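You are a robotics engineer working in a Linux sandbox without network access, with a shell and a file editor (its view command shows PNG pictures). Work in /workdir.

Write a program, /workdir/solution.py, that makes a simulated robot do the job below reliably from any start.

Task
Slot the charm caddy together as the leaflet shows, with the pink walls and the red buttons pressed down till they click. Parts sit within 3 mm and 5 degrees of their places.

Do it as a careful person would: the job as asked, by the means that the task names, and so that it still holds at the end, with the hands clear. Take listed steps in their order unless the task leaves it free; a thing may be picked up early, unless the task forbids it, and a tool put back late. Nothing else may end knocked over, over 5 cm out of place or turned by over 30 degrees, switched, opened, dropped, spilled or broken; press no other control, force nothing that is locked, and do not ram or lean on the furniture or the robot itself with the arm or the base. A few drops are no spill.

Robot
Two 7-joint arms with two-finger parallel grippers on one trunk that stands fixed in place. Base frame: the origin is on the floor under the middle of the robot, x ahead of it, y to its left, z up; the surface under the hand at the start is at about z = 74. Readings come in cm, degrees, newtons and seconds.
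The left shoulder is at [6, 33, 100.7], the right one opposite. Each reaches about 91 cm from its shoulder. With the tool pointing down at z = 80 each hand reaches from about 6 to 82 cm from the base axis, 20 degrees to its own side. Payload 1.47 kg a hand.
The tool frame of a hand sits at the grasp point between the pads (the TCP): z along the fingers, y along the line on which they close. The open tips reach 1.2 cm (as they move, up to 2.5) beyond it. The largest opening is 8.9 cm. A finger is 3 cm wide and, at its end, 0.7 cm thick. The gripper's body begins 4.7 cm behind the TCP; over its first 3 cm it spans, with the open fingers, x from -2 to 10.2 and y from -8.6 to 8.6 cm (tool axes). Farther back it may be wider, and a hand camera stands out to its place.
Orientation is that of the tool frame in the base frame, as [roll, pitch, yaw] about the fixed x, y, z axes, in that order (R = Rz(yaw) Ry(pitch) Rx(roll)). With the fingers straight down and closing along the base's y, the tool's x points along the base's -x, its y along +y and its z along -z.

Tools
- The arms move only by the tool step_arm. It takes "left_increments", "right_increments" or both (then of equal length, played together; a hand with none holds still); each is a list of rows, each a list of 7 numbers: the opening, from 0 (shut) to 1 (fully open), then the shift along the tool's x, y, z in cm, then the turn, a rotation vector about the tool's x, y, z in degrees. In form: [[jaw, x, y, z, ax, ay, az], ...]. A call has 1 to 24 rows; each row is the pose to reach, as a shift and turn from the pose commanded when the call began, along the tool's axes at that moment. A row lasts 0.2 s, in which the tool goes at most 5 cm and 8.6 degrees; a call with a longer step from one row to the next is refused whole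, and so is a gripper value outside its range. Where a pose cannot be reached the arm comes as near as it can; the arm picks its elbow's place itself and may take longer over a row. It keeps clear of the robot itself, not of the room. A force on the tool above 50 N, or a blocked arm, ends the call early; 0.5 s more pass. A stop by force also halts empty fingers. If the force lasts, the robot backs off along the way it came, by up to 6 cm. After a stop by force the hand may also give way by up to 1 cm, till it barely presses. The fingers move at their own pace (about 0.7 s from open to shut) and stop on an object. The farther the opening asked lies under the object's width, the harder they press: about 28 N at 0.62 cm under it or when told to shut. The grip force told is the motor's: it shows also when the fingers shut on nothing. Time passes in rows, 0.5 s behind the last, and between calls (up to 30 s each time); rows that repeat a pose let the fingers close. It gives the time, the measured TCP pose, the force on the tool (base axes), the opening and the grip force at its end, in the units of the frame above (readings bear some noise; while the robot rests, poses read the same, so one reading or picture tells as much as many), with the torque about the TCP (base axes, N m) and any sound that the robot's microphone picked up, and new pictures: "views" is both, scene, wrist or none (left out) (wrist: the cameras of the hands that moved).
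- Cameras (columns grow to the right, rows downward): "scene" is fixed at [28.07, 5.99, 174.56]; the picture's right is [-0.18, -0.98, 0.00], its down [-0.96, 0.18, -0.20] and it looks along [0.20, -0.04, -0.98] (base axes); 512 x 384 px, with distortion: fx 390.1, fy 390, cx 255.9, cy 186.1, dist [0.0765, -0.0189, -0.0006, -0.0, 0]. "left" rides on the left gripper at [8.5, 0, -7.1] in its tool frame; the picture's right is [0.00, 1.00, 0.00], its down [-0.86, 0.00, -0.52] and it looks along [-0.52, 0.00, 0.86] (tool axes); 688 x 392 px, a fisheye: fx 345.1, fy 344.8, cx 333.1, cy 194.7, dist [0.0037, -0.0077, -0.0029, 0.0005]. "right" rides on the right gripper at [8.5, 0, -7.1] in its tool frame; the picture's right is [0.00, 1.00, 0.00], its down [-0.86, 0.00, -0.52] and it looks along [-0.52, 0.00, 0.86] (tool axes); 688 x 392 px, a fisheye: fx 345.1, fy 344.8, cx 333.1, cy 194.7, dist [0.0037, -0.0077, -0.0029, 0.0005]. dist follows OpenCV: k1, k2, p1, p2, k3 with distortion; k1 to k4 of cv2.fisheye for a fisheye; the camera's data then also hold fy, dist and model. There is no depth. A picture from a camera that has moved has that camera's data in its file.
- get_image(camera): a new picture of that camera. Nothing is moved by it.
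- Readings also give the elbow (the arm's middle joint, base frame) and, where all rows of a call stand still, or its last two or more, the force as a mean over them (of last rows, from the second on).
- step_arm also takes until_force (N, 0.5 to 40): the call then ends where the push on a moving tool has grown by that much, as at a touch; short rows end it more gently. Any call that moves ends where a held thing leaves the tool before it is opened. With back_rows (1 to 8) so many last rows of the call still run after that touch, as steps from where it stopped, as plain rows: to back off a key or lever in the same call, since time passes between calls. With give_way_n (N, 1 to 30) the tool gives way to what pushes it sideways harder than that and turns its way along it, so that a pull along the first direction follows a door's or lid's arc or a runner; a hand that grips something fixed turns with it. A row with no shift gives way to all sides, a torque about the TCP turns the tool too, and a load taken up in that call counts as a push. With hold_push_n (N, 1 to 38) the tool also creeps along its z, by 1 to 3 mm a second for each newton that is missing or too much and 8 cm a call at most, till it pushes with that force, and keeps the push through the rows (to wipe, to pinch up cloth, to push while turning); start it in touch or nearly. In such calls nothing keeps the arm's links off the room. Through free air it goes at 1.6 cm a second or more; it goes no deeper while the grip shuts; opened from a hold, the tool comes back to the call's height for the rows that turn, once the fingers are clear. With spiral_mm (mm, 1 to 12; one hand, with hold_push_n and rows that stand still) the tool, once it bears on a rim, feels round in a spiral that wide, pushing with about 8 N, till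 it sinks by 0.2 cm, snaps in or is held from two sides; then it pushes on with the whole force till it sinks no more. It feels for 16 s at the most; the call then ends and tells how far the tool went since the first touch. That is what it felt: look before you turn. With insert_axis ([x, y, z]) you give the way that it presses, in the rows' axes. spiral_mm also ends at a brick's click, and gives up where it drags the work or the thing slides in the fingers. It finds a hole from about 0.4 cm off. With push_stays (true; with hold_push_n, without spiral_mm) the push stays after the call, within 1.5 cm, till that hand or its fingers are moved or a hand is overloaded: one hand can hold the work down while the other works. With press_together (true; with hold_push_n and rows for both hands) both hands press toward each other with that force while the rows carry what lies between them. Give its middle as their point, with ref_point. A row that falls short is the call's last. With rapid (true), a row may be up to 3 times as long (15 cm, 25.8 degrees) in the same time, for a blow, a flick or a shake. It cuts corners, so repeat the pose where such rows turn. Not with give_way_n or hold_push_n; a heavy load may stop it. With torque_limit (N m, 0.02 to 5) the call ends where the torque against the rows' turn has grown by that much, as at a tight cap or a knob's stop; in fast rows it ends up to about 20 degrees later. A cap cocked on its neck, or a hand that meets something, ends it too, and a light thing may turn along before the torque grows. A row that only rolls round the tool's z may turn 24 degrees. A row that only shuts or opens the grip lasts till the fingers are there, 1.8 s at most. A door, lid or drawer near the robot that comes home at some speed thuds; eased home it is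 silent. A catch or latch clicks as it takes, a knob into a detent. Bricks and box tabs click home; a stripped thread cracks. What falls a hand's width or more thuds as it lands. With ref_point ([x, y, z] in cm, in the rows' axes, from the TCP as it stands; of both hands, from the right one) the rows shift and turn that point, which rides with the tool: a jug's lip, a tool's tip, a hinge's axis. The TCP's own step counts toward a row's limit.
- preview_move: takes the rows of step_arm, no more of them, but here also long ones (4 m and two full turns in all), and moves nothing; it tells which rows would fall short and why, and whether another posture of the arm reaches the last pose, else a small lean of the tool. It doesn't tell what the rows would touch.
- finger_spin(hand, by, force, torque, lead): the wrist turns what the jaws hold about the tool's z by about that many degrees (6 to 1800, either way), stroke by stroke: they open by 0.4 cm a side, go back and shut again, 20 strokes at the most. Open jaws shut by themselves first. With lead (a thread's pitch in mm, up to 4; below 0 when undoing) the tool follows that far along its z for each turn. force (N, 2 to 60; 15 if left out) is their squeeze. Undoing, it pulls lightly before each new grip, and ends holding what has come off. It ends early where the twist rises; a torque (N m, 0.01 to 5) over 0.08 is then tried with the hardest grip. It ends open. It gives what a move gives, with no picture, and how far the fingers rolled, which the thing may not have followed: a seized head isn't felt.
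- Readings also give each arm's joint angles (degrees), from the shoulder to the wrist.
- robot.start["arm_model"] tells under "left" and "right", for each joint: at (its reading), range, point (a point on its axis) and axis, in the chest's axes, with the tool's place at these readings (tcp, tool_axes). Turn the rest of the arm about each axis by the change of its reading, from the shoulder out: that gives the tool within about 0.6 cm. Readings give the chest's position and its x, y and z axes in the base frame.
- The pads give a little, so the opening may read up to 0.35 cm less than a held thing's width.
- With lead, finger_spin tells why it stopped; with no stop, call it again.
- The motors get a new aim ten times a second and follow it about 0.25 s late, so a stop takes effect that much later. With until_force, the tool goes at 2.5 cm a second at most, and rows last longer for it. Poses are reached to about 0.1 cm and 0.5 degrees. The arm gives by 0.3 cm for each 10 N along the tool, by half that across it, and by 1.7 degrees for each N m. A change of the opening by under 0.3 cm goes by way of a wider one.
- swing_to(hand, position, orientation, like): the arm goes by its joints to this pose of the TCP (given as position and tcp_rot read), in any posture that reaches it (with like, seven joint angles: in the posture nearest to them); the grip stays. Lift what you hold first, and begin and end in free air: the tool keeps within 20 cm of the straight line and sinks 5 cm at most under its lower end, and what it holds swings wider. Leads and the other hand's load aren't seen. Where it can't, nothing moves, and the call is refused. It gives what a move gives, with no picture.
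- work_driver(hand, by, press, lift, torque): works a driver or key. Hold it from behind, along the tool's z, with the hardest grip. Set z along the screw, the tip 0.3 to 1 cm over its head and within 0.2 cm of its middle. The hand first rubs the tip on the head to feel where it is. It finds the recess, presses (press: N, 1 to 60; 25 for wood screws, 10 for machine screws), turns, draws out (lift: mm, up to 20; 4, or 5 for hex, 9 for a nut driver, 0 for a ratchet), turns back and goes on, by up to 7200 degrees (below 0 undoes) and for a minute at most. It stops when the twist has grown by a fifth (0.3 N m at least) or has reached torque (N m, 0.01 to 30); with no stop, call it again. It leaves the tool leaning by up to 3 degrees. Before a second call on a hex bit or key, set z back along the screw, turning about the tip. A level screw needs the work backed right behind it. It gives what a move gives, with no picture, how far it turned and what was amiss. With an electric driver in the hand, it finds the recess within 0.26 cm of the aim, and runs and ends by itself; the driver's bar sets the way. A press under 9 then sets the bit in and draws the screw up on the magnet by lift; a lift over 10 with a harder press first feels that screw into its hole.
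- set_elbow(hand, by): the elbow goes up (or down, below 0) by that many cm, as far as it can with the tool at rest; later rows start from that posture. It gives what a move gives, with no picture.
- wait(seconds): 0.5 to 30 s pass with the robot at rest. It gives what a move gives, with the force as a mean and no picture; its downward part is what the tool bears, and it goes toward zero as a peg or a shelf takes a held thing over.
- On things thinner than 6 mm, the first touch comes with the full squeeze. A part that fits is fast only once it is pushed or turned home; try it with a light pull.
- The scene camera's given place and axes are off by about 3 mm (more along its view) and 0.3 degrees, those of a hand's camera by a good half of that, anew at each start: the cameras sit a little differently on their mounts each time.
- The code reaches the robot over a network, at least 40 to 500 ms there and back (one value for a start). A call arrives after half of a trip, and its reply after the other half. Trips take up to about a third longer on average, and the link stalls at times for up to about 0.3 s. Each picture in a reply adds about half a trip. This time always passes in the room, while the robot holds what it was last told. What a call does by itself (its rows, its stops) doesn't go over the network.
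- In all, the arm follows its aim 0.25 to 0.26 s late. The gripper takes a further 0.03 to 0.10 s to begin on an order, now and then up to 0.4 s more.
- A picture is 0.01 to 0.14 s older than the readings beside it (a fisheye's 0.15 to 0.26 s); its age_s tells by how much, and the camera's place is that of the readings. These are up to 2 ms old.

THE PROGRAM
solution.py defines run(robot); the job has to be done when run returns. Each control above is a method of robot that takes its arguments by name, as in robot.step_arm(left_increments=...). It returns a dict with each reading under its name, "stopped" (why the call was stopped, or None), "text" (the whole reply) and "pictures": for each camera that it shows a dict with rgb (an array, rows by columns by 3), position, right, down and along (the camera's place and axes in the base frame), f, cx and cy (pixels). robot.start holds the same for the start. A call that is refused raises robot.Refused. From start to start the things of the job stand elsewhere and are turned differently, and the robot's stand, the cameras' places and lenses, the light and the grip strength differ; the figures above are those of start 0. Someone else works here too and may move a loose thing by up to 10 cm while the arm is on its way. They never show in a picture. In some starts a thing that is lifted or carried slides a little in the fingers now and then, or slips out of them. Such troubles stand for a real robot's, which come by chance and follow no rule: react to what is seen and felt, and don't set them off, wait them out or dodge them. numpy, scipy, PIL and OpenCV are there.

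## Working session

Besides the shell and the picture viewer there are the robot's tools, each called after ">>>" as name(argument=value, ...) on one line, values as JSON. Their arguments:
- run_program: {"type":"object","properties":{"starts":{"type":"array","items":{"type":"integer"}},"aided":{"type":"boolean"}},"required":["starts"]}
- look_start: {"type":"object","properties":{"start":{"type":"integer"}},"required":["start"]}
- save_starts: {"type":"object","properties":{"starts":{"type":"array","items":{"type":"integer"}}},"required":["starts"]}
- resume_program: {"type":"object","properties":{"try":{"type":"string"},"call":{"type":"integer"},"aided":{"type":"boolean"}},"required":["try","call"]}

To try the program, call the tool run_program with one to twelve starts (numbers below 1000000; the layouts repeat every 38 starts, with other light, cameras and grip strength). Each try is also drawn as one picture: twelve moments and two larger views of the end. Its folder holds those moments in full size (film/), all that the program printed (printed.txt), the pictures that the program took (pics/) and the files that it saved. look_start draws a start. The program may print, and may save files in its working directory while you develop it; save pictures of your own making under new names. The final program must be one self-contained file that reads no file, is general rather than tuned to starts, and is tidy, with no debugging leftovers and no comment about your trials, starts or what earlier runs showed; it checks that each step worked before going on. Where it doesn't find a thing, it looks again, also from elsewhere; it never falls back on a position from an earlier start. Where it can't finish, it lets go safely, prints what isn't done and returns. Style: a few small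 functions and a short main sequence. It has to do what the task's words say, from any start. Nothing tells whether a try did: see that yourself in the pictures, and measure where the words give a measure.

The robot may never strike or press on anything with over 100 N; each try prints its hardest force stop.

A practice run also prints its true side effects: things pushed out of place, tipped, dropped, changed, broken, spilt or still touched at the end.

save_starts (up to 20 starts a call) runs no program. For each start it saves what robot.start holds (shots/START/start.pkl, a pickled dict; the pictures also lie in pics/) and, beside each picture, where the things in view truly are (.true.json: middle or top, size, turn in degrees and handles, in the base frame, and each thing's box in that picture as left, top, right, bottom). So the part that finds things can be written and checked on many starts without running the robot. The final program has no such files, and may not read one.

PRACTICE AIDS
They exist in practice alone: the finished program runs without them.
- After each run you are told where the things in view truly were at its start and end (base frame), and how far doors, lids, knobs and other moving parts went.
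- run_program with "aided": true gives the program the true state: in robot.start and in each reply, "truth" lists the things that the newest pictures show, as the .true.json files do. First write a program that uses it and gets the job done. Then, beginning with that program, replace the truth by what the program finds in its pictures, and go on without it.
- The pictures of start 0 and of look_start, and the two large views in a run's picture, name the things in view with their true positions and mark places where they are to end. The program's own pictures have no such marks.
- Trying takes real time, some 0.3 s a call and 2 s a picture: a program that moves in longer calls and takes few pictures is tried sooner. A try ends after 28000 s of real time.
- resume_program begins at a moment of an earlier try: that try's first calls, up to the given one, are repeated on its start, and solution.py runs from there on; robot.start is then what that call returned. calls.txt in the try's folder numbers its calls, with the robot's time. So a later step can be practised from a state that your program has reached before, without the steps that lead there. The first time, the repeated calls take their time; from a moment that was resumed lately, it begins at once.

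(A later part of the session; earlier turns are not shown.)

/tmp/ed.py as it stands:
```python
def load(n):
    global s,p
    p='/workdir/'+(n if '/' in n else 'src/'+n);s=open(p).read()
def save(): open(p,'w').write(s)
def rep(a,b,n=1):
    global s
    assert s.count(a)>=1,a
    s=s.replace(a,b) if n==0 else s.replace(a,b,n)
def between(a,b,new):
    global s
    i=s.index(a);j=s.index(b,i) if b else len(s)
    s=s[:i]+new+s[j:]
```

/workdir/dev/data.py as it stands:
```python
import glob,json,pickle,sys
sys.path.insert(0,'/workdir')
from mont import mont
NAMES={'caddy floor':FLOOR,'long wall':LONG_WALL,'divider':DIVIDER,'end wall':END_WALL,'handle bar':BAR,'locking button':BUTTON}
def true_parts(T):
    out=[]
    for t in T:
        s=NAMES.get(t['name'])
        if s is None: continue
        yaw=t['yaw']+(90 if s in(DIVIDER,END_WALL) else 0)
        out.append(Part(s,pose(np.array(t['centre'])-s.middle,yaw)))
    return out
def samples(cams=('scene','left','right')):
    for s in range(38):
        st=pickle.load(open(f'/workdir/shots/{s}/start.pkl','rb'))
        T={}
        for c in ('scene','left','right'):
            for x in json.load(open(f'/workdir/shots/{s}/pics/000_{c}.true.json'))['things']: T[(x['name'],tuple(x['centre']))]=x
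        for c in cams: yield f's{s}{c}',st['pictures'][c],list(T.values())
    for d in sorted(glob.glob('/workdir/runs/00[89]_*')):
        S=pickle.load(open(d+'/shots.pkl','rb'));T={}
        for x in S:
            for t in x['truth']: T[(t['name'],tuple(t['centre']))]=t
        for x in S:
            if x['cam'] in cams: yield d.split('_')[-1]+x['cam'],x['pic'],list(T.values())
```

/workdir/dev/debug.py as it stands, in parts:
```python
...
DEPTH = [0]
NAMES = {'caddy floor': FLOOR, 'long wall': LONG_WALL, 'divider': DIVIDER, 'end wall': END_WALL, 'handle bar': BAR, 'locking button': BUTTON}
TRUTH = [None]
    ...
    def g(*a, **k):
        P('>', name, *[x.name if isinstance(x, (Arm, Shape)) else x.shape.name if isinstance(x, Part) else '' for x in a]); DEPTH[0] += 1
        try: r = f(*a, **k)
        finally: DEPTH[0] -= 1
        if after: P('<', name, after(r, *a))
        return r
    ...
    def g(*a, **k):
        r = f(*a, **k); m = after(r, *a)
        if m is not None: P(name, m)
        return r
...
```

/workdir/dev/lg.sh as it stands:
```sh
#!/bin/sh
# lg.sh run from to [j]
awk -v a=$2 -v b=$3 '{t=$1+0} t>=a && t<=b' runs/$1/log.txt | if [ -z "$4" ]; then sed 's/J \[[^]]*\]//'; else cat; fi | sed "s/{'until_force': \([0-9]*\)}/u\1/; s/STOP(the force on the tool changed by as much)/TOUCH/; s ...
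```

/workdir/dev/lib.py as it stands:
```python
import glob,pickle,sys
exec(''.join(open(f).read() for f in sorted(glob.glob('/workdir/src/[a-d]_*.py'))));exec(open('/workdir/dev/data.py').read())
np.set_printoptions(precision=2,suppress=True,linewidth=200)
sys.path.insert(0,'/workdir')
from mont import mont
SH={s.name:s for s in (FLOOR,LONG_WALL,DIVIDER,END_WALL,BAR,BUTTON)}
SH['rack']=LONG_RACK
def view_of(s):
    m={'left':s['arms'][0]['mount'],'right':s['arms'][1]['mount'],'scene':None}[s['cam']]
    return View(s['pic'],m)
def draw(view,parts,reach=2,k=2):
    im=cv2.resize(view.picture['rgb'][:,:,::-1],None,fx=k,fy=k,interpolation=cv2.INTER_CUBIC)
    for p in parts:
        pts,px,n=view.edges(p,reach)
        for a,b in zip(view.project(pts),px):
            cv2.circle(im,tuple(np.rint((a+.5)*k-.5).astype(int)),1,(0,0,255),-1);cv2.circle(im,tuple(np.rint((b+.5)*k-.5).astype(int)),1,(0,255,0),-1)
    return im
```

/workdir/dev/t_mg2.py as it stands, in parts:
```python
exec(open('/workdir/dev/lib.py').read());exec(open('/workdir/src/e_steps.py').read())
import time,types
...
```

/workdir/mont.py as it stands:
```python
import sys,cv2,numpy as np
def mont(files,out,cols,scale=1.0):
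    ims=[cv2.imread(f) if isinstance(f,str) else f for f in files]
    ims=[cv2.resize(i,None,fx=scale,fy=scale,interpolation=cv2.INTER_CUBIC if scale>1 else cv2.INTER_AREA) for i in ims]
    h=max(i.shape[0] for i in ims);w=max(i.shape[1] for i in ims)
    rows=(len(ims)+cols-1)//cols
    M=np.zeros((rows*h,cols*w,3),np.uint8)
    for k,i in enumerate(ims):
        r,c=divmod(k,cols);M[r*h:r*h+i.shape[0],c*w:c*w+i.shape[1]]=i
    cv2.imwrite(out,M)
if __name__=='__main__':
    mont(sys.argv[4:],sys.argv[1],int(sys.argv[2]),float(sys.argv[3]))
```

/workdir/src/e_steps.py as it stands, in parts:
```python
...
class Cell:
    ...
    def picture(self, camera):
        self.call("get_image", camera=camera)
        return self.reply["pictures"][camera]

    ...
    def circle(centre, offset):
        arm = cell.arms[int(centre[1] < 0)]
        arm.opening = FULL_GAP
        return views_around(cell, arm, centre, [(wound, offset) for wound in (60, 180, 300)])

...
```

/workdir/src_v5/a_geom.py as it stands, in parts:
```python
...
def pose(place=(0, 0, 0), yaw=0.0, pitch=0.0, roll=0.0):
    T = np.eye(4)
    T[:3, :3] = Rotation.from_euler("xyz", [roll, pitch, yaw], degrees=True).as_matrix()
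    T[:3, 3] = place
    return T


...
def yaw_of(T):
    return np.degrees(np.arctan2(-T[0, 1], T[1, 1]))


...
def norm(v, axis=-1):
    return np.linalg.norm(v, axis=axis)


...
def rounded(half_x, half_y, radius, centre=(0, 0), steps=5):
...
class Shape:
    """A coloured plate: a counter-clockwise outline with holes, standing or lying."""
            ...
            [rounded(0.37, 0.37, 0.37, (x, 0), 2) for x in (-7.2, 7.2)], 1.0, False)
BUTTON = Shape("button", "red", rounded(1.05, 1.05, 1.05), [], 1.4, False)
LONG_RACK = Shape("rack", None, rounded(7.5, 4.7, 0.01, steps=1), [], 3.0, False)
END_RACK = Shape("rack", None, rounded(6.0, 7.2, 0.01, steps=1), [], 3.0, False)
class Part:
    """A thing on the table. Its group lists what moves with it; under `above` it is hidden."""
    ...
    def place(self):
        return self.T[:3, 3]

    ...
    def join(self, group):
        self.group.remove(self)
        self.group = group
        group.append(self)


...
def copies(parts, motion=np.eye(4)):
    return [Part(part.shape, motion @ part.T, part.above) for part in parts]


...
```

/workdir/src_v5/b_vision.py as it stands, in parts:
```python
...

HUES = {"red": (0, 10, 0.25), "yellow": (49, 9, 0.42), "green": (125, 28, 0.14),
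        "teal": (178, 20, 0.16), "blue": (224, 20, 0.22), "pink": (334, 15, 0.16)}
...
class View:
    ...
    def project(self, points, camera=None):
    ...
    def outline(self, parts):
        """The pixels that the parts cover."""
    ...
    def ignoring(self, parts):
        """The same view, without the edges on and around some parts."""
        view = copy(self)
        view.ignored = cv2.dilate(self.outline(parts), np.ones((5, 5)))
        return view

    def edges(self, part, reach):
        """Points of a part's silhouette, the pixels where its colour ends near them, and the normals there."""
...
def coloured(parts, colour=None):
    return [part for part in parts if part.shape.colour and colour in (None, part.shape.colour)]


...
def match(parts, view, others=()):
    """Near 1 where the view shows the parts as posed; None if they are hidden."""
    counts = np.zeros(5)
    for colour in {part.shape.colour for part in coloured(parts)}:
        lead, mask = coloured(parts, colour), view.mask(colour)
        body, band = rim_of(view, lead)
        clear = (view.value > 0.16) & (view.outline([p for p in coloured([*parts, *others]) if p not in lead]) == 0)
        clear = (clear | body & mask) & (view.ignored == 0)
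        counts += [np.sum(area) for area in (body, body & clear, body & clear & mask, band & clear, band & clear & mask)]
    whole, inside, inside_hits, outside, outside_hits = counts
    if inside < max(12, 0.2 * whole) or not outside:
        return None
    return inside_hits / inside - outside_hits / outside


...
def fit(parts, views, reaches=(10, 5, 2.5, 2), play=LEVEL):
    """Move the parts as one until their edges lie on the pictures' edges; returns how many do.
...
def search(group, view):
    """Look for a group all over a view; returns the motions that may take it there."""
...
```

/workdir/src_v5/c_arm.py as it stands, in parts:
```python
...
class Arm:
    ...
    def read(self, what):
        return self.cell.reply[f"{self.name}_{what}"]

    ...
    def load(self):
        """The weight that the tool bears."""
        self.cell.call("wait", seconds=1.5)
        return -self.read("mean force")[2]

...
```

```bash
cd /workdir && cat > /tmp/q.py <<'E'
exec(open('/workdir/dev/lib.py').read())
S=pickle.load(open('runs/017_start12/shots.pkl','rb'))
ims=[]
for i in (83,87,88,89,92,94):
    s=S[i];v=view_of(s)
    t=min([t for t in s['truth'] if t['name']=='locking button'],key=lambda t:norm(np.subtract(t['centre'],(51.8,-3.3,87))))
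    p=Part(BUTTON,pose(np.subtract(t['centre'],(0,0,0.7))))
    c=np.rint(v.project(p.middle)).astype(int);k=6;r=36
    im=cv2.resize(v.picture['rgb'][c[1]-r:c[1]+r,c[0]-r:c[0]+r,::-1],None,fx=k,fy=k,interpolation=cv2.INTER_CUBIC)
    pts,px,n=v.edges(p,4)
    for a,b in zip(v.project(pts),px):
        cv2.circle(im,tuple(np.rint((a-c+r+.5)*k-.5).astype(int)),2,(255,255,0),-1);cv2.circle(im,tuple(np.rint((b-c+r+.5)*k-.5).astype(int)),2,(0,255,0),-1)
    ims.append(im)
print(t)
cv2.imwrite('v/a.png',np.vstack([np.hstack(ims[:3]),np.hstack(ims[3:])]))
E
python3 /tmp/q.py
```

```text
{'name': 'locking button', 'centre': [51.9, -3.3, 87.2], 'size': [2.1, 2.1, 1.4], 'yaw': 75.0, 'tilt': 1, 'foot_top_z': [86.5, 88.0]}
```

View /workdir/v/a.png

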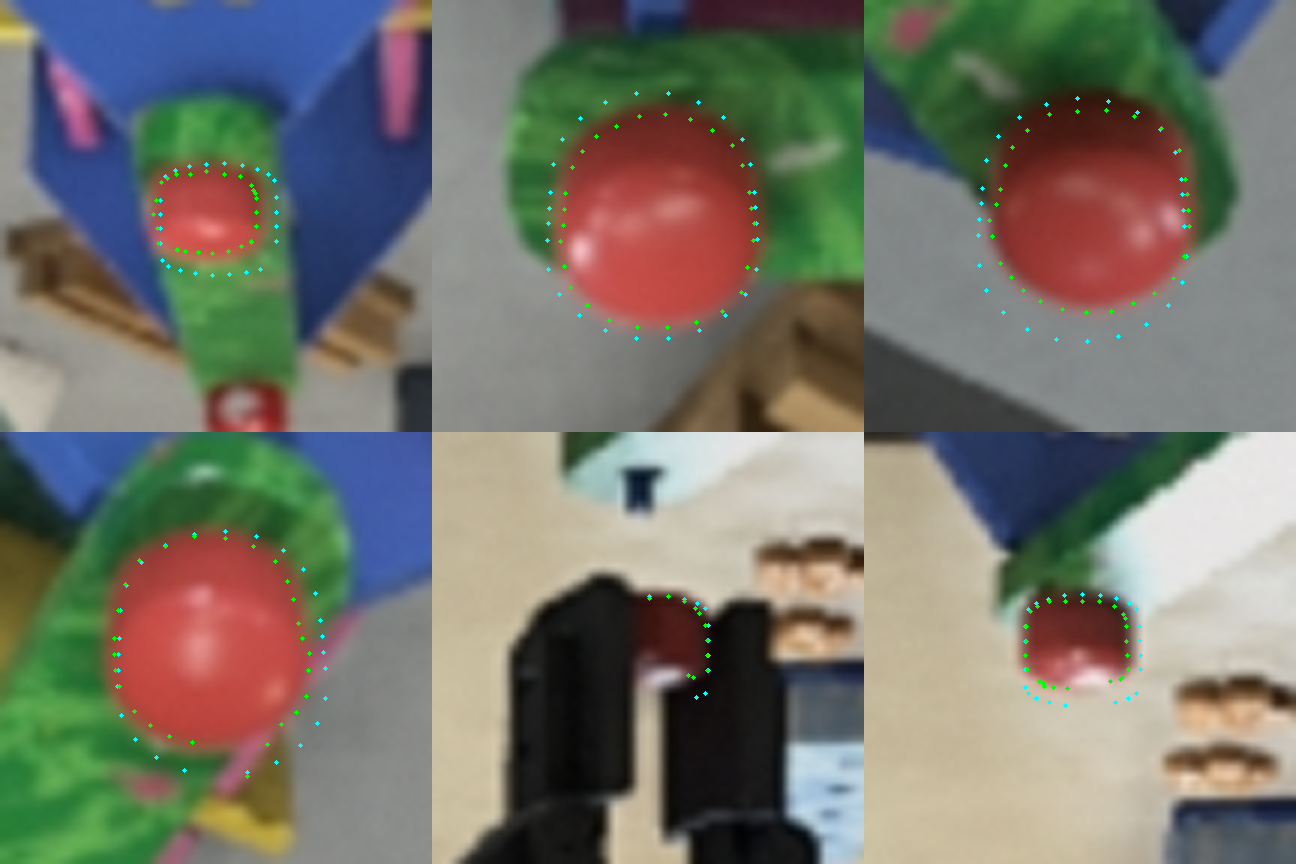

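```bash
cd /workdir && cat > /tmp/q.py <<'E'
exec(open('/workdir/dev/lib.py').read())
import re
cases=[]
for run in ['017_start12','016_start13','016_start14','015_start13','015_start14']:
    try: S=pickle.load(open('runs/%s/shots.pkl'%run,'rb'))
    except: continue
    L=open('runs/%s/log.txt'%run).read().split('\n')
    for k,l in enumerate(L):
        if '< locate' in l and 'button' in l and 'tilt0' in l:
            idx=[int(x.split()[2]) for x in L[:k] if ' pic ' in x][-3:]
            mid=np.array(re.search(r'\[(.*?)\]',l).group(1).split(),float)
            t=min([t for t in S[idx[0]]['truth'] if t['name']=='locking button'],key=lambda t:norm(t['centre']-mid))
            cases.append(([view_of(S[i]) for i in idx],np.array(t['centre'])-(0,0,.7)))
print(len(cases));cases=cases[:1]+cases[1::3]
for r,h in product((1.05,1.0,0.97),(1.4,1.2,1.05,0.9)):
    BUTTON=Shape("button","red",rounded(r,r,r),[],h,False);out=[]
    for views,foot in cases:
        p=Part(BUTTON,pose(foot));n=fit([p],views,(6,4,2),(3,3,3,0,0,0));out.append([*(p.place-foot),n])
    out=np.array(out);print(r,h,'z',out[:,2],'xy',np.abs(out[:,:2]).mean().round(3),'n',out[:,3].mean())
E
python3 /tmp/q.py
```

```text
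12
1.05 1.4 z [-0.44 -0.41 -0.41 -0.37 -0.4 ] xy 0.053 n 56.6
1.05 1.2 z [-0.13 -0.19 -0.21 -0.17 -0.19] xy 0.053 n 67.4
1.05 1.05 z [ 0.05 -0.08 -0.09 -0.05 -0.07] xy 0.054 n 73.2
1.05 0.9 z [0.16 0.02 0.   0.05 0.03] xy 0.053 n 74.8
1.0 1.4 z [-0.29 -0.29 -0.3  -0.28 -0.3 ] xy 0.053 n 70.6
1.0 1.2 z [-0.03 -0.14 -0.17 -0.13 -0.14] xy 0.052 n 76.4
1.0 1.05 z [ 0.07 -0.04 -0.07 -0.03 -0.04] xy 0.054 n 78.6
1.0 0.9 z [0.16 0.06 0.05 0.08 0.07] xy 0.055 n 76.6
0.97 1.4 z [-0.22 -0.26 -0.28 -0.25 -0.27] xy 0.055 n 74.4
0.97 1.2 z [-0.01 -0.13 -0.15 -0.11 -0.13] xy 0.054 n 77.6
0.97 1.05 z [ 0.08 -0.02 -0.05 -0.01 -0.03] xy 0.056 n 77.2
0.97 0.9 z [0.18 0.12 0.1  0.14 0.12] xy 0.056 n 66.4
```

```bash
cd /workdir && ls dev; dev/lg.sh 017_start13 146 156 | cut -c1-170; dev/lg.sh 017_start13 156 372 | grep -v "^ *[0-9.]* \. \| pic " | cut -c1-150; dev/lg.sh 017_start17 25 110 | grep -v "^ *[0-9.]* \. " | cut -c1-150
```

```text
data.py
debug.py
e1.py
e2.py
e3.py
e4.py
e5.py
geo.py
inject.py
lg.sh
lib.py
lib0.py
rec.sh
sh.py
sum.sh
t_btn.py
t_fallen.py
t_grip.py
t_hand.py
t_j6.py
t_meet.py
t_mg.py
t_mg2.py
t_moved.py
t_plan.py
t_rec.py
t_search.py
t_slide.py
x_all.py
x_drop.py
 146.4 . r 16 [ 37.41 -19.96 99.22] y41 e8.06/11.8 F [0.7, -0.3, 0.8] g8.85 STOP(the held thing left the tool; the comman) held ERR[long wall [1.27 4. 7.74] 31.3 tilt95]
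 148.2 . r 6 [ 39.35 -12.18 97.82] y50 e0.19/0.3 F [-1.2, 0.5, 0.3] g8.85 held ERR[long wall [1.33 3.98 7.74] 31.3 tilt95]
 148.2 pic 18 right held ERR[long wall [1.33 3.98 7.74] 31.3 tilt95]
 148.2 sighting match 0.89 [59.49 6.87 74. ] y89.0 ERR[floor [-0.03 -0.29 0. ] -1.0 tilt0] ERR[long wall [ 0.1 0.29 -0.05] -1.0 tilt0]
 148.2 pic 19 left held ERR[long wall [1.33 3.98 7.74] 31.3 tilt95]
 148.2 measure_grip same held ERR[long wall [1.33 3.98 7.74] 31.3 tilt95] ERR[floor [ 0. -0.08 0. ] -0.3 tilt0]
 152.4 DROPPED [55.17 6.84 81.75] None snap
 153.7 . l 2 [55.17 6.84 81.75] y-90 e0.00/0.0 F [0.5, 0.0, 0.1] g2.37 
 155.8 . l 7 [55.14 6.98 87.95] y-90 e0.25/0.0 F [0.3, -1.0, -0.1] g2.37 
 155.8 > locate long wall 
 171.3 find_fallen True [51.34 8.39 75.1 ] tilt 98 ERR[long wall [-0.04 0.01 0.1 ] 23.7 tilt95]
 204.8 find_fallen True [51.35 8.39 74.99] tilt 96 ERR[long wall [-0.04 -0.1 0.1 ] 28.4 tilt95]
 204.8 < locate [51.35 8.39 75.13] up [-0.84 0.53 -0.11] above 0 ERR[long wall [-0.05 0.04 0.08] 28.4 tilt95]
 204.8 choose long wall right cost 201.2 lean 4 open 2.6 at [49.55 10.03 74.89] y86.4 in part [-0.43 0. 5.36] goal [55.19 6.5 79.46] y89.8
 204.8 choose long wall left cost 9.5 lean -10 open 7.0 at [47.72 3.36 76.69] y-122.1 in part [6.09 1.95 3.18] goal [47.72 3.36 76.69] y-122.1
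 233.6 grip True
 233.6 > set_right left
 233.6 > hand_over left
 233.6 meeting giver [57.84 3.54 97. ] y28.1 taker [ 52. 0. 100.] y159.5 lean 20
 261.7 < hand_over True
 261.7 > set_down right 
 261.7 free_place [48. 14. 74.] y90.0 tool [48. 13.21 79.89] y-90.0 room 4.6
 282.9 lower -0.03
 286.3 > locate long wall 
 295.6 set_elbow right [4.8, -43.4, -17.0, 141.1, -12.0, 81.0, -34.7] None
 308.9 find_fallen True [48.05 14. 76.83] tilt 0 ERR[long wall [-0. -0.05 -0.07] -0.1 tilt0]
 326.7 find_fallen True [48.06 14.01 76.83] tilt 0 ERR[long wall [ 0.01 0.04 -0.07] -0.0 tilt0]
 326.7 < locate [48.06 14.01 76.96] up [ 0. -0. 1.] above 0 ERR[long wall [0.01 0.04 0.06] -0.0 tilt0]
 326.7 choose long wall left cost 0.0 lean 0 open 2.6 at [48.06 14. 79.41] y-90.0 in part [0. 0. 5.4] goal [55.25 6.92 79.5 ] y-90.3
 358.4 grip True
 358.4 > insert left 
 365.9 lookout [ 39.18 -12.23 98. ] y50.0 facing 0.64 apart 25
 33.4 pic 3 left 
 33.4 sighting match 0.97 [65.44 2.21 74. ] y1.1 ERR[floor [-0.16 0.01 0. ] 0.1 tilt0]
 50.0 pic 4 left 
 50.0 sighting NONE [63.01 1.54 74. ] y-73.5 ERR[floor [ 0.05 -2.5 0. ] -74.5 tilt0]
 50.0 > refind left 
 50.0 pic 5 left 
 50.0 pic 6 scene 
 50.0 floor_goal [65.31 2.36 74. ] y0.6 -> [63. 1.5 74. ] y-74.4 cost [4.32 0.27]
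 50.0 choose floor left cost 0.2 lean 0 open 7.0 at [65.31 2.36 76.87] y-134.4 in part [0. 0. 2.87] goal [63. 1.5 76.87] y150.6
 50.0 > slide floor 
 58.8 pic 7 left 
 58.8 sighting match 0.96 [65.28 2.18 74. ] y0.6 ERR[floor [-0.13 -0.12 0. ] -0.4 tilt0]
 75.2 pic 8 left 
 75.2 sighting NONE [63.85 1.26 74. ] y-74.1 ERR[floor [0.13 0.33 0. ] -29.1 tilt0]
 75.2 > refind left 
 75.2 pic 9 left 
 75.2 pic 10 scene 
 75.2 floor_goal [63.39 1.31 74. ] y-45.5 -> [63.39 1.31 74. ] y-45.5 cost [0.24 0.24]
 75.2 > calibrate right
 89.0 pic 11 right 
 92.8 pic 12 right 
 98.4 pic 13 right 
 98.4 fit_mount agree 0.98
 98.4 < calibrate (array([0.04, 0.04, 0.02]), array([-0.09, 0.08, 0.06]), 'ERR[floor [-0.1 0.04 0. ] -0.4 tilt0]')
 98.4 > calibrate left
```

```bash
cd /workdir && dev/lg.sh 017_start17 33 76 | grep "^ *[0-9.]* \. " | cut -c1-150; dev/lg.sh 017_start12 20 70 | grep -A8 "pic 3" | cut -c1-150; dev/lg.sh 017_start15 600 662 | cut -c1-150;  dev/lg.sh 017_start20 455 530 | grep -v "^ *[0-9.]* \. " | cut -c1-150
```

```text
 33.4 . l 20 [65.55 7.15 86. ] y-179 e0.10/0.1 F [-0.1, -0.5, 1.0] g6.94 
 35.5 . l 4 [65.35 2.24 86.07] y-179 e0.12/0.1 F [-0.4, 0.4, 0.0] g6.94 
 40.0 . l 6 [65.38 2.29 77.75] y-179 e0.16/0.1 F [-0.7, 0.1, 0.0] g6.94 u4 
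 41.9 . l 8 [65.34 2.14 76.86] y-179 e0.92/0.1 F [-0.4, -0.2, 1.2] g6.94 u3 TOUCH 
 43.2 . l 3 [65.34 2.13 76.85] y-179 e0.34/0.1 F [-0.2, 0.1, 4.4] g7.06 
 46.6 . l 13 [63.04 1.66 76.77] y106 e0.32/0.5 F [0.5, 1.4, 8.9] g7.15 u15 
 47.8 . l 7 [62.77 1.77 77.36] y106 e6.42/0.3 F [0.6, 0.2, 1.3] g7.03 STOP(the held thing left the tool; the comman) 
 50.0 . l 7 [63.06 1.54 83.37] y106 e0.42/0.7 F [-1.1, -0.2, -0.1] g7.03 
 54.2 . l 4 [63.03 1.43 86.05] y106 e0.12/0.0 F [0.9, 0.0, 0.4] g7.03 
 58.8 . l 19 [61.74 5.97 85.93] y-134 e0.14/0.5 F [0.5, 0.0, -0.3] g7.03 
 61.0 . l 4 [65.21 2.23 86.08] y-135 e0.12/0.3 F [-0.1, 0.5, -0.3] g7.03 
 65.4 . l 6 [65.39 2.13 77.78] y-135 e0.15/0.3 F [-0.2, -0.6, 0.5] g7.03 u4 
 67.2 . l 8 [65.3 2.14 76.87] y-135 e0.89/0.0 F [-0.1, 0.0, -0.2] g7.03 u3 TOUCH 
 68.5 . l 3 [65.3 2.14 76.85] y-134 e0.33/0.1 F [-0.8, -0.3, 6.0] g7.06 
 71.7 . l 12 [63.1 1.32 76.81] y151 e0.37/0.6 F [-0.6, -0.1, 9.6] g7.13 u15 
 73.0 . l 7 [62.81 1.56 77.85] y151 e5.97/0.4 F [0.1, 0.6, 0.5] g7.00 STOP(the held thing left the tool; the comman) 
 75.2 . l 7 [63.03 1.24 83.78] y151 e0.11/0.2 F [0.0, 0.9, -0.2] g7.00 
 48.7 pic 3 left 
 48.7 sighting match 0.97 [63.99 12.02 74. ] y89.9 ERR[floor [0.02 0.01 0. ] -0.1 tilt0]
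 50.8 . l 4 [64.01 12.02 85.92] y-180 e0.08/0.1 F [1.3, 0.6, -0.4] g7.02 
 55.2 . l 6 [63.97 11.97 77.87] y-180 e0.05/0.1 F [-0.6, -1.0, -0.1] g7.02 u4 
 57.1 . l 8 [64.02 11.95 76.87] y-180 e0.80/0.0 F [-0.4, 0.7, 0.7] g7.02 u3 TOUCH 
 58.5 . l 3 [64. 11.97 76.85] y-180 e0.33/0.0 F [-1.5, 0.0, 6.4] g7.02 
 64.9 . l 24 [54.15 2.88 76.81] y150 e0.36/0.2 F [0.3, 0.7, 9.2] g7.12 u15 
 66.3 . l 3 [54.14 2.88 76.81] y150 e0.36/0.5 F [3.2, -1.6, 12.2] g7.12 u15 
 67.6 . l 7 [53.82 2.99 77.7 ] y150 e6.12/0.5 F [-0.4, -0.1, 0.7] g7.02 STOP(the held thing left the tool; the comman) 
 603.8 . r 16 [59.5 14.13 95.24] y-168 e0.29/0.2 F [-0.4, 0.2, -1.5] g2.07 held ERR[button [-0.08 0.03 0.06] 0.0 tilt0]
 605.1 . r 3 [59.74 14.24 95.05] y-168 e0.07/0.2 F [0.2, 0.1, -0.8] g2.07 u4 held ERR[button [-0.12 0.07 -0.03] 0.0 tilt0]
 605.1 lookout [47.41 35.97 98. ] y-60.0 facing 1.00 apart 24
 608.2 . l 12 [47.32 35.88 97.95] y-60 e0.14/0.3 F [-0.1, 0.3, 0.0] g8.86 held ERR[button [-0.12 0.06 -0.03] 0.0 tilt0]
 608.2 pic 83 left held ERR[button [-0.12 0.06 -0.03] 0.0 tilt0]
 608.2 sighting match 0.96 [63.8 8.19 74. ] y-58.2 ERR[floor [ 0.09 -0.06 0. ] -0.2 tilt0] ERR[long wall [ 0.14 0.03 -0.05] -0.2 tilt0]
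 608.2 pic 84 right held ERR[button [-0.12 0.06 -0.03] 0.0 tilt0]
 612.1 . r 4 [59.68 14.37 91.5 ] y-168 e0.12/0.3 F [-0.3, 0.7, -0.3] g2.07 u4 held ERR[button [-0.09 0.06 0.02] 0.0 tilt0]
 612.1 lookout [47.33 36.17 98. ] y-60.0 facing 1.00 apart 24
 612.1 pic 85 left held ERR[button [-0.09 0.06 0.02] 0.0 tilt0]
 612.1 sighting match 0.97 [63.82 8.2 74. ] y-57.9 ERR[floor [ 0.1 -0.03 0. ] 0.1 tilt0] ERR[long wall [ 0.13 0.05 -0.05] 0.1 tilt0]
 612.1 pic 86 right held ERR[button [-0.09 0.06 0.02] 0.0 tilt0]
 614.8 . r 3 [59.6 14.52 90.83] y-168 e0.07/0.1 F [0.0, -0.3, -0.3] g2.07 u4 held ERR[button [-0.08 0.02 -0.05] 0.0 tilt0]
 616.6 . r 9 [59.68 14.49 89.77] y-168 e0.99/0.1 F [0.7, -1.3, -1.6] g2.07 u6 TOUCH snap held ERR[button [-0.12 -0. -0.01] 0.0 tilt0]
 616.6 lower 0.49
 618.9 . r 8 [59.66 14.59 89.4 ] y-168 e1.13/0.7 F [-1.7, -2.4, 9.6] g2.07 u12 SHORT held ERR[button [-0.11 0.01 0.02] 0.0 tilt0]
 618.9 < insert 0.4896962406584464
 620.8 . r 2 [59.64 14.58 89.4 ] y-168 e0.02/0.1 F [-1.1, -0.4, 0.0] g3.89 
 623.0 . r 7 [59.55 14.61 94.31] y-168 e1.09/0.7 F [0.1, -0.4, 0.1] g3.89 SHORT 
 623.0 > confirm right button 
 623.0 > press button 
 623.0 choose button left cost 0.1 lean 0 open 0.0 at [59.84 14.53 90.3 ] y31.9 in part [ 0. -0. 3.9] goal [59.84 14.53 90.3 ] y31.9
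 628.5 . r 24 [ 32.09 -42.07 102.98] y127 e0.12/0.3 F [0.0, -0.2, -0.3] g3.89 
 629.8 . r 3 [ 31.95 -41.96 103.1 ] y127 e0.12/0.3 F [0.1, 0.0, 0.3] g3.89 
 635.4 . l 24 [54.82 23.13 94.42] y139 e0.06/0.4 F [0.6, -0.2, -0.1] g0.00 
 639.7 . l 18 [59.9 14.54 92.1 ] y32 e0.06/0.3 F [-0.1, -0.1, 0.5] g0.00 
 641.0 . l 3 [59.8 14.45 92.1 ] y32 e0.09/0.3 F [-0.4, 0.9, 0.4] g0.00 u4 
 643.4 . l 15 [59.8 14.49 90.37] y32 e2.07/0.3 F [0.8, -0.6, 0.4] g0.00 u4 TOUCH 
 645.4 . l 9 [60.02 14.23 90.37] y32 e2.10/0.8 F [-0.9, 0.0, 1.6] g0.00 u20 TOUCH pop 
 647.3 . l 6 [60.06 14.28 95.33] y32 e0.08/0.0 F [0.8, -0.1, -0.1] g0.00 
 647.3 < press 0.06999999999999318
 647.3 lookout [ 64.18 -10.1 98. ] y100.0 facing 0.93 apart 25
 652.2 . r 21 [ 64.14 -10.15 98.06] y100 e0.09/0.2 F [-0.5, -0.8, -0.3] g8.90 
 652.2 pic 87 right 
 652.2 sighting match 0.96 [63.72 8.59 74. ] y-58.7 ERR[floor [-0.2 0.03 0. ] -0.7 tilt0] ERR[long wall [-0.18 0.03 0.05] 0.3 tilt0]
 652.2 match 0.8
 652.2 < confirm True
 656.8 . l 16 [ 31.91 41.94 103.2 ] y70 e0.23/0.1 F [1.0, 0.2, 0.5] g0.00 
 661.7 . r 21 [ 32.11 -42.21 103.02] y70 e0.24/0.5 F [0.1, -1.1, 0.2] g8.90 
 457.1 pic 76 right 
 457.1 sighting match 0.88 [ 80.48 -12.83 74. ] y-0.0 ERR[button [0.08 0.07 0. ] 0.0 tilt0]
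 458.5 < take_aim TrueERR[button [4.49 6.96 0. ] 0.0 tilt0]
 466.6 grip False
 466.6 choose button right cost 2.6 lean 20 open 3.9 at [ 80.27 -13.02 76.93] y-140.0 in part [-0.22 -0.18 2.93] goal [68.3 2.57 89.33] y-119.8
 466.6 > take_aim right button 
 471.0 pic 77 right 
 471.0 sighting NONE [ 80.49 -12.84 74. ] y-0.0 ERR[button [4.49 6.96 0. ] 0.0 tilt0]
 471.0 > refind right 
 471.0 pic 78 right 
 471.0 pic 79 scene 
 471.0 < take_aim FalseERR[button [15.89 34.49 0. ] 0.0 tilt0]
 471.0 choose button right cost 1.2 lean 10 open 3.9 at [36.37 -4.38 76.82] y-140.0 in part [0.12 0.1 2.82] goal [68.58 2.9 89.22] y-149.8
 471.0 > take_aim right button 
 478.0 pic 80 right 
 478.0 sighting match 0.90 [35.93 -3.64 74. ] y-0.0 ERR[button [0.13 0.16 0. ] 0.0 tilt0]
 483.0 pic 81 right 
 483.0 sighting match 0.86 [35.91 -3.67 74. ] y-0.0 ERR[button [0.11 0.13 0. ] 0.0 tilt0]
 484.4 < take_aim TrueERR[button [0.12 0.14 0. ] 0.0 tilt0]
 491.1 grip True
 491.1 > insert right 
 498.3 lookout [68.45 27.82 98. ] y-90.0 facing 0.99 apart 25
 502.7 pic 82 left held ERR[button [ 0.08 0.14 -0.16] 0.0 tilt1]
 502.7 sighting match 0.71 [61.19 3.69 74. ] y-9.8 ERR[floor [ 0.01 -0.11 -0. ] 0.2 tilt0] ERR[long wall [-0.02 -0.07 -0.05] 0.2 tilt0]
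 502.7 pic 83 right held ERR[button [ 0.18 0.16 -0.16] 0.0 tilt1]
 505.9 lookout [68.33 27.72 98. ] y-90.0 facing 0.99 apart 25
 505.9 pic 84 left held ERR[button [ 0.12 0.1 -0.19] 0.0 tilt1]
 505.9 sighting match 0.71 [61.2 3.68 74. ] y-9.6 ERR[floor [ 0.03 -0.12 -0. ] 0.4 tilt0] ERR[long wall [-0.02 -0.08 -0.05] 0.4 tilt0]
 505.9 pic 85 right held ERR[button [ 0.12 0.1 -0.19] 0.0 tilt1]
 510.5 lower -0.04
 512.1 < insert -0.040164205050430724
 515.3 > confirm right button 
 515.3 lookout [68.31 27.72 98. ] y-90.0 facing 0.99 apart 25
 515.3 pic 86 left 
 515.3 sighting match 0.72 [61.16 3.68 74. ] y-10.2 ERR[floor [-0.02 -0.12 -0. ] -0.2 tilt0] ERR[long wall [-0.02 -0.09 -0.05] -0.2 tilt0]
 515.3 match 0.6111111111111112
 515.3 < confirm True
 515.3 > install button
 515.3 choose button left cost 300.9 lean 27 open 3.9 at [91.33 14.89 76.95] y160.0 in part [-0.56 0.2 2.95] goal [53.56 5.25 89.35] y149.8
 515.3 > make_room button
 515.3 choose button left cost 51.0 lean 41 open 0.0 at [89.63 14.69 78.14] y180.0 in part [-2.26 0. 4.14] goal [76.47 9.9 78.14] y180.0
 515.3 < make_room False
 515.3 > take_aim left button 
 526.9 pic 87 left 
 526.9 sighting NONE [91.89 14.69 74. ] y-0.0 ERR[button [ 23.59 11.99 -12.5 ] 0.0 tilt0]
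 526.9 > refind left 
 526.9 pic 88 left 
 526.9 pic 89 scene 
 526.9 < take_aim FalseERR[button [ 0.1 -0.12 0. ] 0.0 tilt0]
 526.9 choose button right cost 1.0 lean 10 open 3.9 at [ 76.23 -20.02 76.82] y140.0 in part [ 0.12 -0.1 2.82] goal [54.22 4.9 89.22] y159.8
 526.9 > take_aim right button 
```

```bash
cd /workdir && grep -l " pop\|pop " runs/*/log.txt runs/*/printed.txt 2>/dev/null; grep -h "pop" runs/*/log.txt | sed 's/J \[[^]]*\]//' | cut -c1-170; grep -n -i "pop" runs/017_start15/calls.txt | cut -c1-400; grep -h "< press" runs/01*/log.txt | wc -l; tail -5 runs/017_start15/calls.txt | cut -c1-200
```

```text
runs/011_start10/log.txt
runs/011_start22/log.txt
runs/016_start13/log.txt
runs/017_start12/log.txt
runs/017_start13/log.txt
runs/017_start15/log.txt
runs/017_start20/log.txt
 321.8     . r 22 [ 72.15 -12.52  84.98] y-130 e0.51/0.1 F [-0.3, 0.2, 0.1] g0.60  {'until_force': 6} STOP(the force on the tool changed by as much) pop
 258.2         . r 24 [ 48.02 -15.44 107.54] y-19 e0.15/0.3 F [0.4, -0.8, 0.3] g0.60    pop, thud
1698.7     . l 10 [59.13 14.47 89.55] y-90 e0.59/0.1 F [-0.7, 0.2, 0.0] g2.03  {'until_force': 6} STOP(the force on the tool changed by as much) snap, pop  held ERR[butto
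 665.9   . r 6 [51.64 -3.31 91.73] y60 e0.29/0.2 F [-0.3, -0.4, -0.6] g2.02    pop  held ERR[button [-0.1  -0.07 -0.52] 0.0 tilt0]
 484.0     . r 24 [58.76 14.21 89.51] y175 e5.07/0.3 F [-0.1, 0.0, 0.0] g0.58  {'until_force': 6} STOP(the force on the tool changed by as much) pop  held ERR[end wall [ 
 430.5     . r 24 [59.42 14.03 84.97] y-147 e0.58/0.3 F [-0.2, 0.9, 0.5] g0.59  {'until_force': 6} STOP(the force on the tool changed by as much) pop  held ERR[end wall [
 645.4       . l 9 [60.02 14.23 90.37] y32 e2.10/0.8 F [-0.9, 0.0, 1.6] g0.00  {'until_force': 20} STOP(the force on the tool changed by as much) pop 
 512.1     . r 8 [68.57  2.68 89.24] y-149 e1.51/0.4 F [-1.1, 0.1, 1.4] g2.06  {'until_force': 12} STOP(the force on the tool changed by as much) pop  held ERR[button [ 0
5
308 647.3 s step_arm
309 652.2 s step_arm
310 652.5 s get_image
311 656.8 s step_arm
312 661.7 s step_arm
```

```bash
cd /workdir && cat > dev/snd.py <<'E'
import pickle,sys,re
for run in sys.argv[1:]:
    S=pickle.load(open(run+'/shots.pkl','rb'));ev=[];cur=''
    for l in open(run+'/log.txt'):
        m=re.search(r'> install (.*)',l)
        if m: cur=m.group(1).strip()
        m=re.search(r' ((?:snap|pop|thud|click|crack)(?:, \w+)*)',l)
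        if m and (' . ' in l or 'DROPPED' in l): ev.append((float(l.split()[0]),'%s(%s%s)'%(m.group(1),cur,' DROP' if 'DROPPED' in l else '')))
    last=None
    for s in S:
        if not s.get('truth'): continue
        f=[t for t in s['truth'] if t['name']=='caddy floor']
        if not f: continue
        w=sorted([t for t in s['truth'] if t['name']=='long wall' and t['centre'][2]<77.5 and sum((a-b)**2 for a,b in zip(t['centre'][:2],f[0]['centre'][:2]))<20],key=lambda t:t['centre'][0])
        z=tuple((t['centre'][2],t['tilt']) for t in w)
        if len(z)==2 and z!=last: ev.append((s['clock']+.01,str(z)));last=z
    print(run[5:],' | '.join('%.0f %s'%e for e in sorted(ev)))
E
python3 dev/snd.py runs/017_start{12,13,15,20,24} runs/016_start13 runs/011_start10; dev/lg.sh 017_start15 418 431 | cut -c1-170;  dev/lg.sh 017_start13 470 525 | cut -c1-170; dev/lg.sh 017_start20 505 513 | cut -c1-170
```

```text
017_start12 196 snap(long wall) | 249 snap(long wall) | 254 ((77.1, 0), (77.1, 0)) | 532 snap(button) | 606 snap(button) | 666 pop(button) | 685 snap(button)
017_start13 108 snap(long wall) | 152 snap(long wall DROP) | 381 snap(long wall) | 386 ((77.1, 0), (77.1, 0)) | 484 pop(end wall) | 491 ((77.0, 0), (77.1, 0)) | 500 snap(end wall) | 529 ((77.1, 0), (77.1, 0)) | 639 snap(handle bar DROP) | 766 snap(button) | 821 snap(button)
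017_start15 111 snap(long wall) | 167 snap(long wall) | 172 ((77.1, 0), (77.1, 0)) | 430 pop(end wall) | 434 ((77.0, 0), (77.1, 0)) | 568 snap(button) | 617 snap(button) | 645 pop(button) | 652 ((77.0, 0), (77.0, 0))
017_start20 95 snap(long wall) | 145 snap(long wall) | 150 ((77.1, 0), (77.1, 0)) | 510 snap(button) | 512 pop(button) | 572 snap(button)
017_start24 100 snap(long wall) | 149 snap(long wall) | 153 ((77.1, 0), (77.1, 0)) | 423 snap(button) | 476 snap(button)
016_start13 372 snap(long wall) | 424 snap(long wall) | 429 ((77.1, 0), (77.1, 0)) | 466 snap(divider DROP) | 586 snap(divider DROP) | 944 snap(end wall DROP) | 1226 snap(handle bar DROP) | 1345 thud(button) | 1349 thud(button DROP) | 1699 snap, pop(button) | 1704 ((77.0, 0), (77.1, 0)) | 1746 snap(button)
011_start10 163 snap(long wall) | 207 snap(long wall) | 217 ((77.1, 0), (77.1, 0)) | 322 pop(end wall) | 327 ((77.0, 0), (77.1, 0))
 418.6 . r 3 [59.55 14.23 94.94] y-146 e0.14/0.4 F [-0.3, 0.1, -0.8] g0.59 u4 held ERR[end wall [-0.17 -0.02 -0.1 ] 0.5 tilt0]
 418.6 lookout [47.42 35.98 98. ] y-60.0 facing 1.00 apart 25
 418.6 pic 57 left held ERR[end wall [-0.17 -0.02 -0.1 ] 0.5 tilt0]
 418.6 sighting match 0.95 [63.78 8.23 74. ] y-58.3 ERR[floor [0.01 0.08 0. ] -0.3 tilt0] ERR[long wall [ 0.01 0.09 -0.05] 0.7 tilt0]
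 418.6 pic 58 right held ERR[end wall [-0.12 0.06 -0.1 ] 0.5 tilt0]
 418.6 measure_grip SLID [0.07 0.11 0.08] [-0. 1.12 0. ] held ERR[end wall [ 0.07 0.17 -0.02] 0.5 tilt0] ERR[floor [-0.16 0.01 0. ] -0.8 tilt0]
 422.5 . r 4 [59.43 13.91 91.43] y-149 e0.20/0.3 F [0.5, -0.7, 0.7] g0.59 u4 held ERR[end wall [ 0.03 0.14 -0.01] 0.2 tilt1]
 422.5 lookout [47.39 36.15 98. ] y-60.0 facing 1.00 apart 25
 422.5 pic 59 left held ERR[end wall [ 0.03 0.14 -0.01] 0.2 tilt1]
 422.5 sighting match 0.94 [64.15 8.42 74. ] y-55.1 ERR[floor [0.08 0.5 0. ] 2.9 tilt0] ERR[long wall [-0.14 0.51 -0.05] 3.9 tilt0]
 422.5 pic 60 right held ERR[end wall [ 0.03 0.14 -0.01] 0.2 tilt1]
 422.5 measure_grip same held ERR[end wall [ 0.03 0.14 -0.01] 0.2 tilt1] ERR[floor [-0.1 0.19 0. ] 1.0 tilt0]
 425.5 . r 3 [59.28 14. 90.73] y-147 e0.10/0.3 F [-0.4, 0.6, -0.1] g0.59 u4 held ERR[end wall [-0.01 0.18 -0.01] 0.0 tilt1]
 430.5 . r 24 [59.42 14.03 84.97] y-147 e0.58/0.3 F [-0.2, 0.9, 0.5] g0.59 u6 TOUCH pop held ERR[end wall [ 0.07 0.08 -0.07] -0.0 tilt0]
 430.5 lower 0.08
 430.5 < insert 0.0764318822398451
 471.7 . r 5 [59.09 14.2 95.04] y180 e0.19/0.4 F [-0.1, 0.1, -0.3] g0.58 u4 held ERR[end wall [ 0.03 -0.01 -0.06] -0.0 tilt0]
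 471.7 lookout [59.71 39.34 98. ] y-90.0 facing 1.00 apart 25
 475.6 . l 16 [59.89 39.29 98.11] y-90 e0.22/0.3 F [-0.3, -0.6, 0.9] g8.88 held ERR[end wall [ 0.04 -0.02 -0.07] -0.0 tilt0]
 475.6 pic 48 left held ERR[end wall [ 0.04 -0.02 -0.07] -0.0 tilt0]
 475.6 sighting match 0.89 [59.46 7.07 74. ] y89.5 ERR[floor [-0.03 0.14 0. ] -0.5 tilt0] ERR[long wall [ 0.06 -0.14 -0.05] -0.5 tilt0]
 475.6 pic 49 right held ERR[end wall [ 0.04 -0.02 -0.07] -0.0 tilt0]
 475.6 measure_grip same held ERR[end wall [ 0.04 -0.02 -0.07] -0.0 tilt0] ERR[floor [-0.08 0.07 0. ] -0.3 tilt0]
 479.2 . r 4 [59.19 14.36 91.37] y180 e0.22/0.2 F [0.1, -0.8, -0.9] g0.58 u4 held ERR[end wall [ 0.02 -0.04 -0.13] -0.4 tilt0]
 479.2 lookout [59.57 39.22 98. ] y-90.0 facing 1.00 apart 25
 479.2 pic 50 left held ERR[end wall [ 0.02 -0.04 -0.13] -0.4 tilt0]
 479.2 sighting match 0.88 [58.78 7.06 74. ] y84.4 ERR[floor [-0.12 0.81 0. ] -5.6 tilt0] ERR[long wall [ 0.51 -0.79 -0.05] -5.6 tilt0]
 479.2 pic 51 right held ERR[end wall [ 0.02 -0.04 -0.13] -0.4 tilt0]
 479.2 measure_grip same held ERR[end wall [ 0.02 -0.04 -0.13] -0.4 tilt0] ERR[floor [-0.1 0.66 0. ] -4.9 tilt0]
 481.8 . r 3 [58.93 14.23 90.77] y175 e0.09/0.3 F [0.2, 0.4, -0.2] g0.58 u4 held ERR[end wall [-0.01 -0.01 -0.02] 0.1 tilt1]
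 484.0 . r 24 [58.76 14.21 89.51] y175 e5.07/0.3 F [-0.1, 0.0, 0.0] g0.58 u6 TOUCH pop held ERR[end wall [ 0.02 0.07 -0.08] 0.1 tilt1]
 484.0 lower 4.56
 485.8 . r 6 [58.9 14.12 91.03] y175 e0.17/0.4 F [0.2, -0.3, -1.1] g0.58 held ERR[end wall [ 0.04 -0.03 -0.07] 0.1 tilt1]
 488.0 wait [0.02, -0.04, -0.1] [-0.25, 0.16, -0.68]
 490.1 . r 7 [58.75 14.17 94.35] y175 e0.18/0.0 F [0.3, -0.1, -0.5] g0.58 held ERR[end wall [-0.02 0.02 -0.05] 0.1 tilt1]
 491.4 . r 3 [59.01 14.32 94.98] y175 e0.05/0.3 F [-0.1, 0.3, 0.0] g0.58 u4 held ERR[end wall [-0.03 -0.02 -0.11] 0.0 tilt1]
 491.4 lookout [59.55 39.23 98. ] y-90.0 facing 1.00 apart 25
 491.4 pic 52 left held ERR[end wall [-0.03 -0.02 -0.11] 0.0 tilt1]
 491.4 sighting match 0.89 [59.4 7.06 74. ] y90.4 ERR[floor [-0.04 0.1 0. ] -0.6 tilt0] ERR[long wall [ 0.01 -0.1 -0.05] -0.6 tilt0]
 491.4 pic 53 right held ERR[end wall [-0.03 -0.02 -0.11] 0.0 tilt1]
 491.4 measure_grip same held ERR[end wall [-0.03 -0.02 -0.11] 0.0 tilt1] ERR[floor [-0.06 0.07 0. ] -0.5 tilt0]
 495.1 . r 4 [58.76 14.26 91.39] y-180 e0.09/0.4 F [0.0, 0.1, -0.4] g0.58 u4 held ERR[end wall [-0.02 0.06 -0.11] 0.3 tilt1]
 495.1 lookout [59.38 39.23 98. ] y-90.0 facing 1.00 apart 25
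 495.1 pic 54 left held ERR[end wall [-0.02 0.06 -0.11] 0.3 tilt1]
 495.1 sighting match 0.94 [59.5 7. 74. ] y91.6 ERR[floor [-0.1 -0. 0. ] 0.6 tilt0] ERR[long wall [-0.01 0. -0.05] 0.6 tilt0]
 495.1 pic 55 right held ERR[end wall [-0.02 0.06 -0.11] 0.3 tilt1]
 495.1 measure_grip same held ERR[end wall [-0.02 0.06 -0.11] 0.3 tilt1] ERR[floor [-0.09 0.03 0. ] -0.5 tilt0]
 497.7 . r 3 [58.98 14.21 90.87] y-179 e0.17/0.4 F [-0.3, -0.1, -0.2] g0.58 u4 held ERR[end wall [ 0.04 0.02 -0.02] -0.2 tilt1]
 499.6 . r 24 [58.94 14.11 89.94] y-179 e5.50/0.3 F [-0.6, 0.8, 0.0] g0.58 u6 TOUCH snap held ERR[end wall [-0.01 0.02 -0.05] -0.2 tilt1]
 499.6 lower 4.99
 499.6 < insert 4.994357507999126
 500.8 . r 2 [58.91 14.22 89.97] y-179 e0.12/0.0 F [0.1, -0.7, 0.9] g2.41 
 502.9 . r 7 [58.9 14.05 95.95] y-179 e0.17/0.1 F [-0.5, -0.5, 0.8] g2.41 
 502.9 > confirm right end wall 
 502.9 > press end wall 
 502.9 choose end wall left cost 0.0 lean 0 open 0.0 at [59.4 14.21 89.6 ] y-179.5 in part [ 0. 0. 14.6] goal [59.4 14.21 89.6 ] y-179.5
 508.4 . r 24 [ 31.94 -41.89 102.76] y117 e0.27/0.4 F [0.7, 0.5, -0.9] g2.41 
 509.8 . r 3 [ 32.02 -41.95 103.06] y118 e0.08/0.4 F [-0.1, 0.2, 0.6] g2.41 
 514.1 . l 18 [59.33 14.11 95.65] y-180 e0.14/0.2 F [-0.6, 0.2, 0.1] g0.00 
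 515.3 . l 3 [59.43 14.27 95.53] y-180 e0.09/0.2 F [-0.1, -0.5, 0.0] g0.00 u4 
 520.4 . l 24 [59.51 14.24 89.69] y-179 e1.21/0.4 F [-0.3, 0.6, 0.0] g0.00 u4 TOUCH 
 522.3 . l 9 [59.51 14.23 89.69] y-179 e2.09/0.3 F [-0.4, -0.6, 1.1] g0.00 u20 TOUCH 
 524.2 . l 6 [59.35 14.38 94.65] y-179 e0.22/0.7 F [0.1, -0.2, 0.1] g0.00 
 524.2 < press 0.09000000000000341
 524.2 lookout [ 59.4 -10.79 98. ] y90.0 facing 1.00 apart 25
 505.9 . r 4 [68.23 2.72 91.58] y-150 e0.22/0.6 F [0.4, -0.4, -0.1] g2.06 u4 held ERR[button [ 0.12 0.1 -0.19] 0.0 tilt1]
 505.9 lookout [68.33 27.72 98. ] y-90.0 facing 0.99 apart 25
 505.9 pic 84 left held ERR[button [ 0.12 0.1 -0.19] 0.0 tilt1]
 505.9 sighting match 0.71 [61.2 3.68 74. ] y-9.6 ERR[floor [ 0.03 -0.12 -0. ] 0.4 tilt0] ERR[long wall [-0.02 -0.08 -0.05] 0.4 tilt0]
 505.9 pic 85 right held ERR[button [ 0.12 0.1 -0.19] 0.0 tilt1]
 508.1 . r 3 [68.42 2.85 90.82] y-149 e0.10/0.3 F [0.0, 0.5, -0.3] g2.06 u4 held ERR[button [ 0.12 0.13 -0.15] 0.0 tilt1]
 510.5 . r 9 [68.59 2.73 89.23] y-149 e0.50/0.5 F [0.7, 0.3, 6.6] g2.06 u6 SHORT snap held ERR[button [ 0.1 0.12 -0.24] 0.0 tilt1]
 510.5 lower -0.04
 512.1 . r 8 [68.57 2.68 89.24] y-149 e1.51/0.4 F [-1.1, 0.1, 1.4] g2.06 u12 TOUCH pop held ERR[button [ 0.17 0.17 -0.23] 0.0 tilt1]
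 512.1 < insert -0.040164205050430724
```

```bash
cd /workdir && cat > /tmp/e1.py <<'E'
exec(open('/tmp/ed.py').read())
load('a_geom.py')
rep('''BUTTON = Shape("button", "red", rounded(1.05, 1.05, 1.05), [], 1.4, False)
''','''BUTTON = Shape("button", "red", rounded(1.0, 1.0, 1.0), [], 1.05, False)
BUTTON_DOME = 0.35
''')
save()
load('b_vision.py')
rep('"yellow": (49, 9, 0.42)','"yellow": (58, 18, 0.42)')
rep('''        view.ignored = cv2.dilate(self.outline(parts), np.ones((5, 5)))''','''        view.ignored = self.ignored | cv2.dilate(self.outline(parts), np.ones((5, 5)))''')
rep('''    if inside < max(12, 0.2 * whole) or not outside:
        return None
    return inside_hits / inside - outside_hits / outside''','''    return None if inside < max(12, 0.2 * whole) else inside_hits / inside - outside_hits / max(1, outside)''')
save()
E
python3 /tmp/e1.py; cat > dev/t_hover.py <<'E'
exec(open('/workdir/dev/lib.py').read())
import re
from multiprocessing import Pool
def one(run):
    S=pickle.load(open(run+'/shots.pkl','rb'));out=[]
    for i,s in enumerate(S[:-1]):
        h=[a for a in s['arms'] if a['held'] is not None]
        n=S[i+1]
        if not h or s['cam']=='scene' or s['arms'][s['cam']=='right']['held'] is not None or n['clock']-s['clock']>2 or n['cam']==s['cam']: continue
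        t=[t for t in (s['truth']or[])+(n['truth']or[]) if t['name']=='caddy floor']
        if not t: continue
        t=t[0];h=h[0];side,own=view_of(s),view_of(n)
        ps=[Part(SH[n_],T,a) for n_,T,a in s['parts']];g=[ps[j] for j in s['placed']]
        held=Part(ps[h['held']].shape,h['T']@h['grip']);loose=[p for j,p in enumerate(ps) if j not in s['placed'] and j!=h['held']]
        def err(g): return [norm(g[0].place[:2]-t['centre'][:2]),abs((yaw_of(g[0].T)-t['yaw']+90)%180-90)]
        row=err(g)
        for var in range(4):
            ig=[held]*(var>0)+coloured(loose)*(var>2)
            a,b=[v.ignoring(ig) for v in (side,own)]
            trials=[copies(g) for _ in range(2 if var>1 else 1)]
            ns=[fit(tr,[a],r) for tr,r in zip(trials,((14,7,3,2),(4,2)))]
            tr=trials[np.argmax(np.array(ns)*[1,1.1][:len(ns)])]
            fit(tr,[a,b],(4,2));row+=err(tr)
        out.append((run[5:],i,held.shape.name,row))
    return out
if __name__=='__main__':
    R=sum(Pool(8).map(one,sys.argv[1:]),[]);E=np.array([r[3] for r in R])
    print(len(R));print('mean',E.mean(0));print('p95',np.percentile(E,95,0));print('max',E.max(0))
    for r in R:
        if max(r[3][2::2])>0.3 or max(r[3][3::2])>1.6: print(r[:3],np.array(r[3]))
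E
nproc; time python3 dev/t_hover.py runs/017_start*
```

```text
2
221
mean [0.1  0.36 0.08 0.3  0.08 0.3  0.08 0.3  0.08 0.3 ]
p95 [0.25 0.72 0.15 0.67 0.15 0.66 0.15 0.66 0.15 0.66]
max [0.57 5.91 0.19 0.94 0.19 0.92 0.19 0.91 0.19 0.92]
real	2m1.567s
user	3m44.867s
sys	0m9.078s
```

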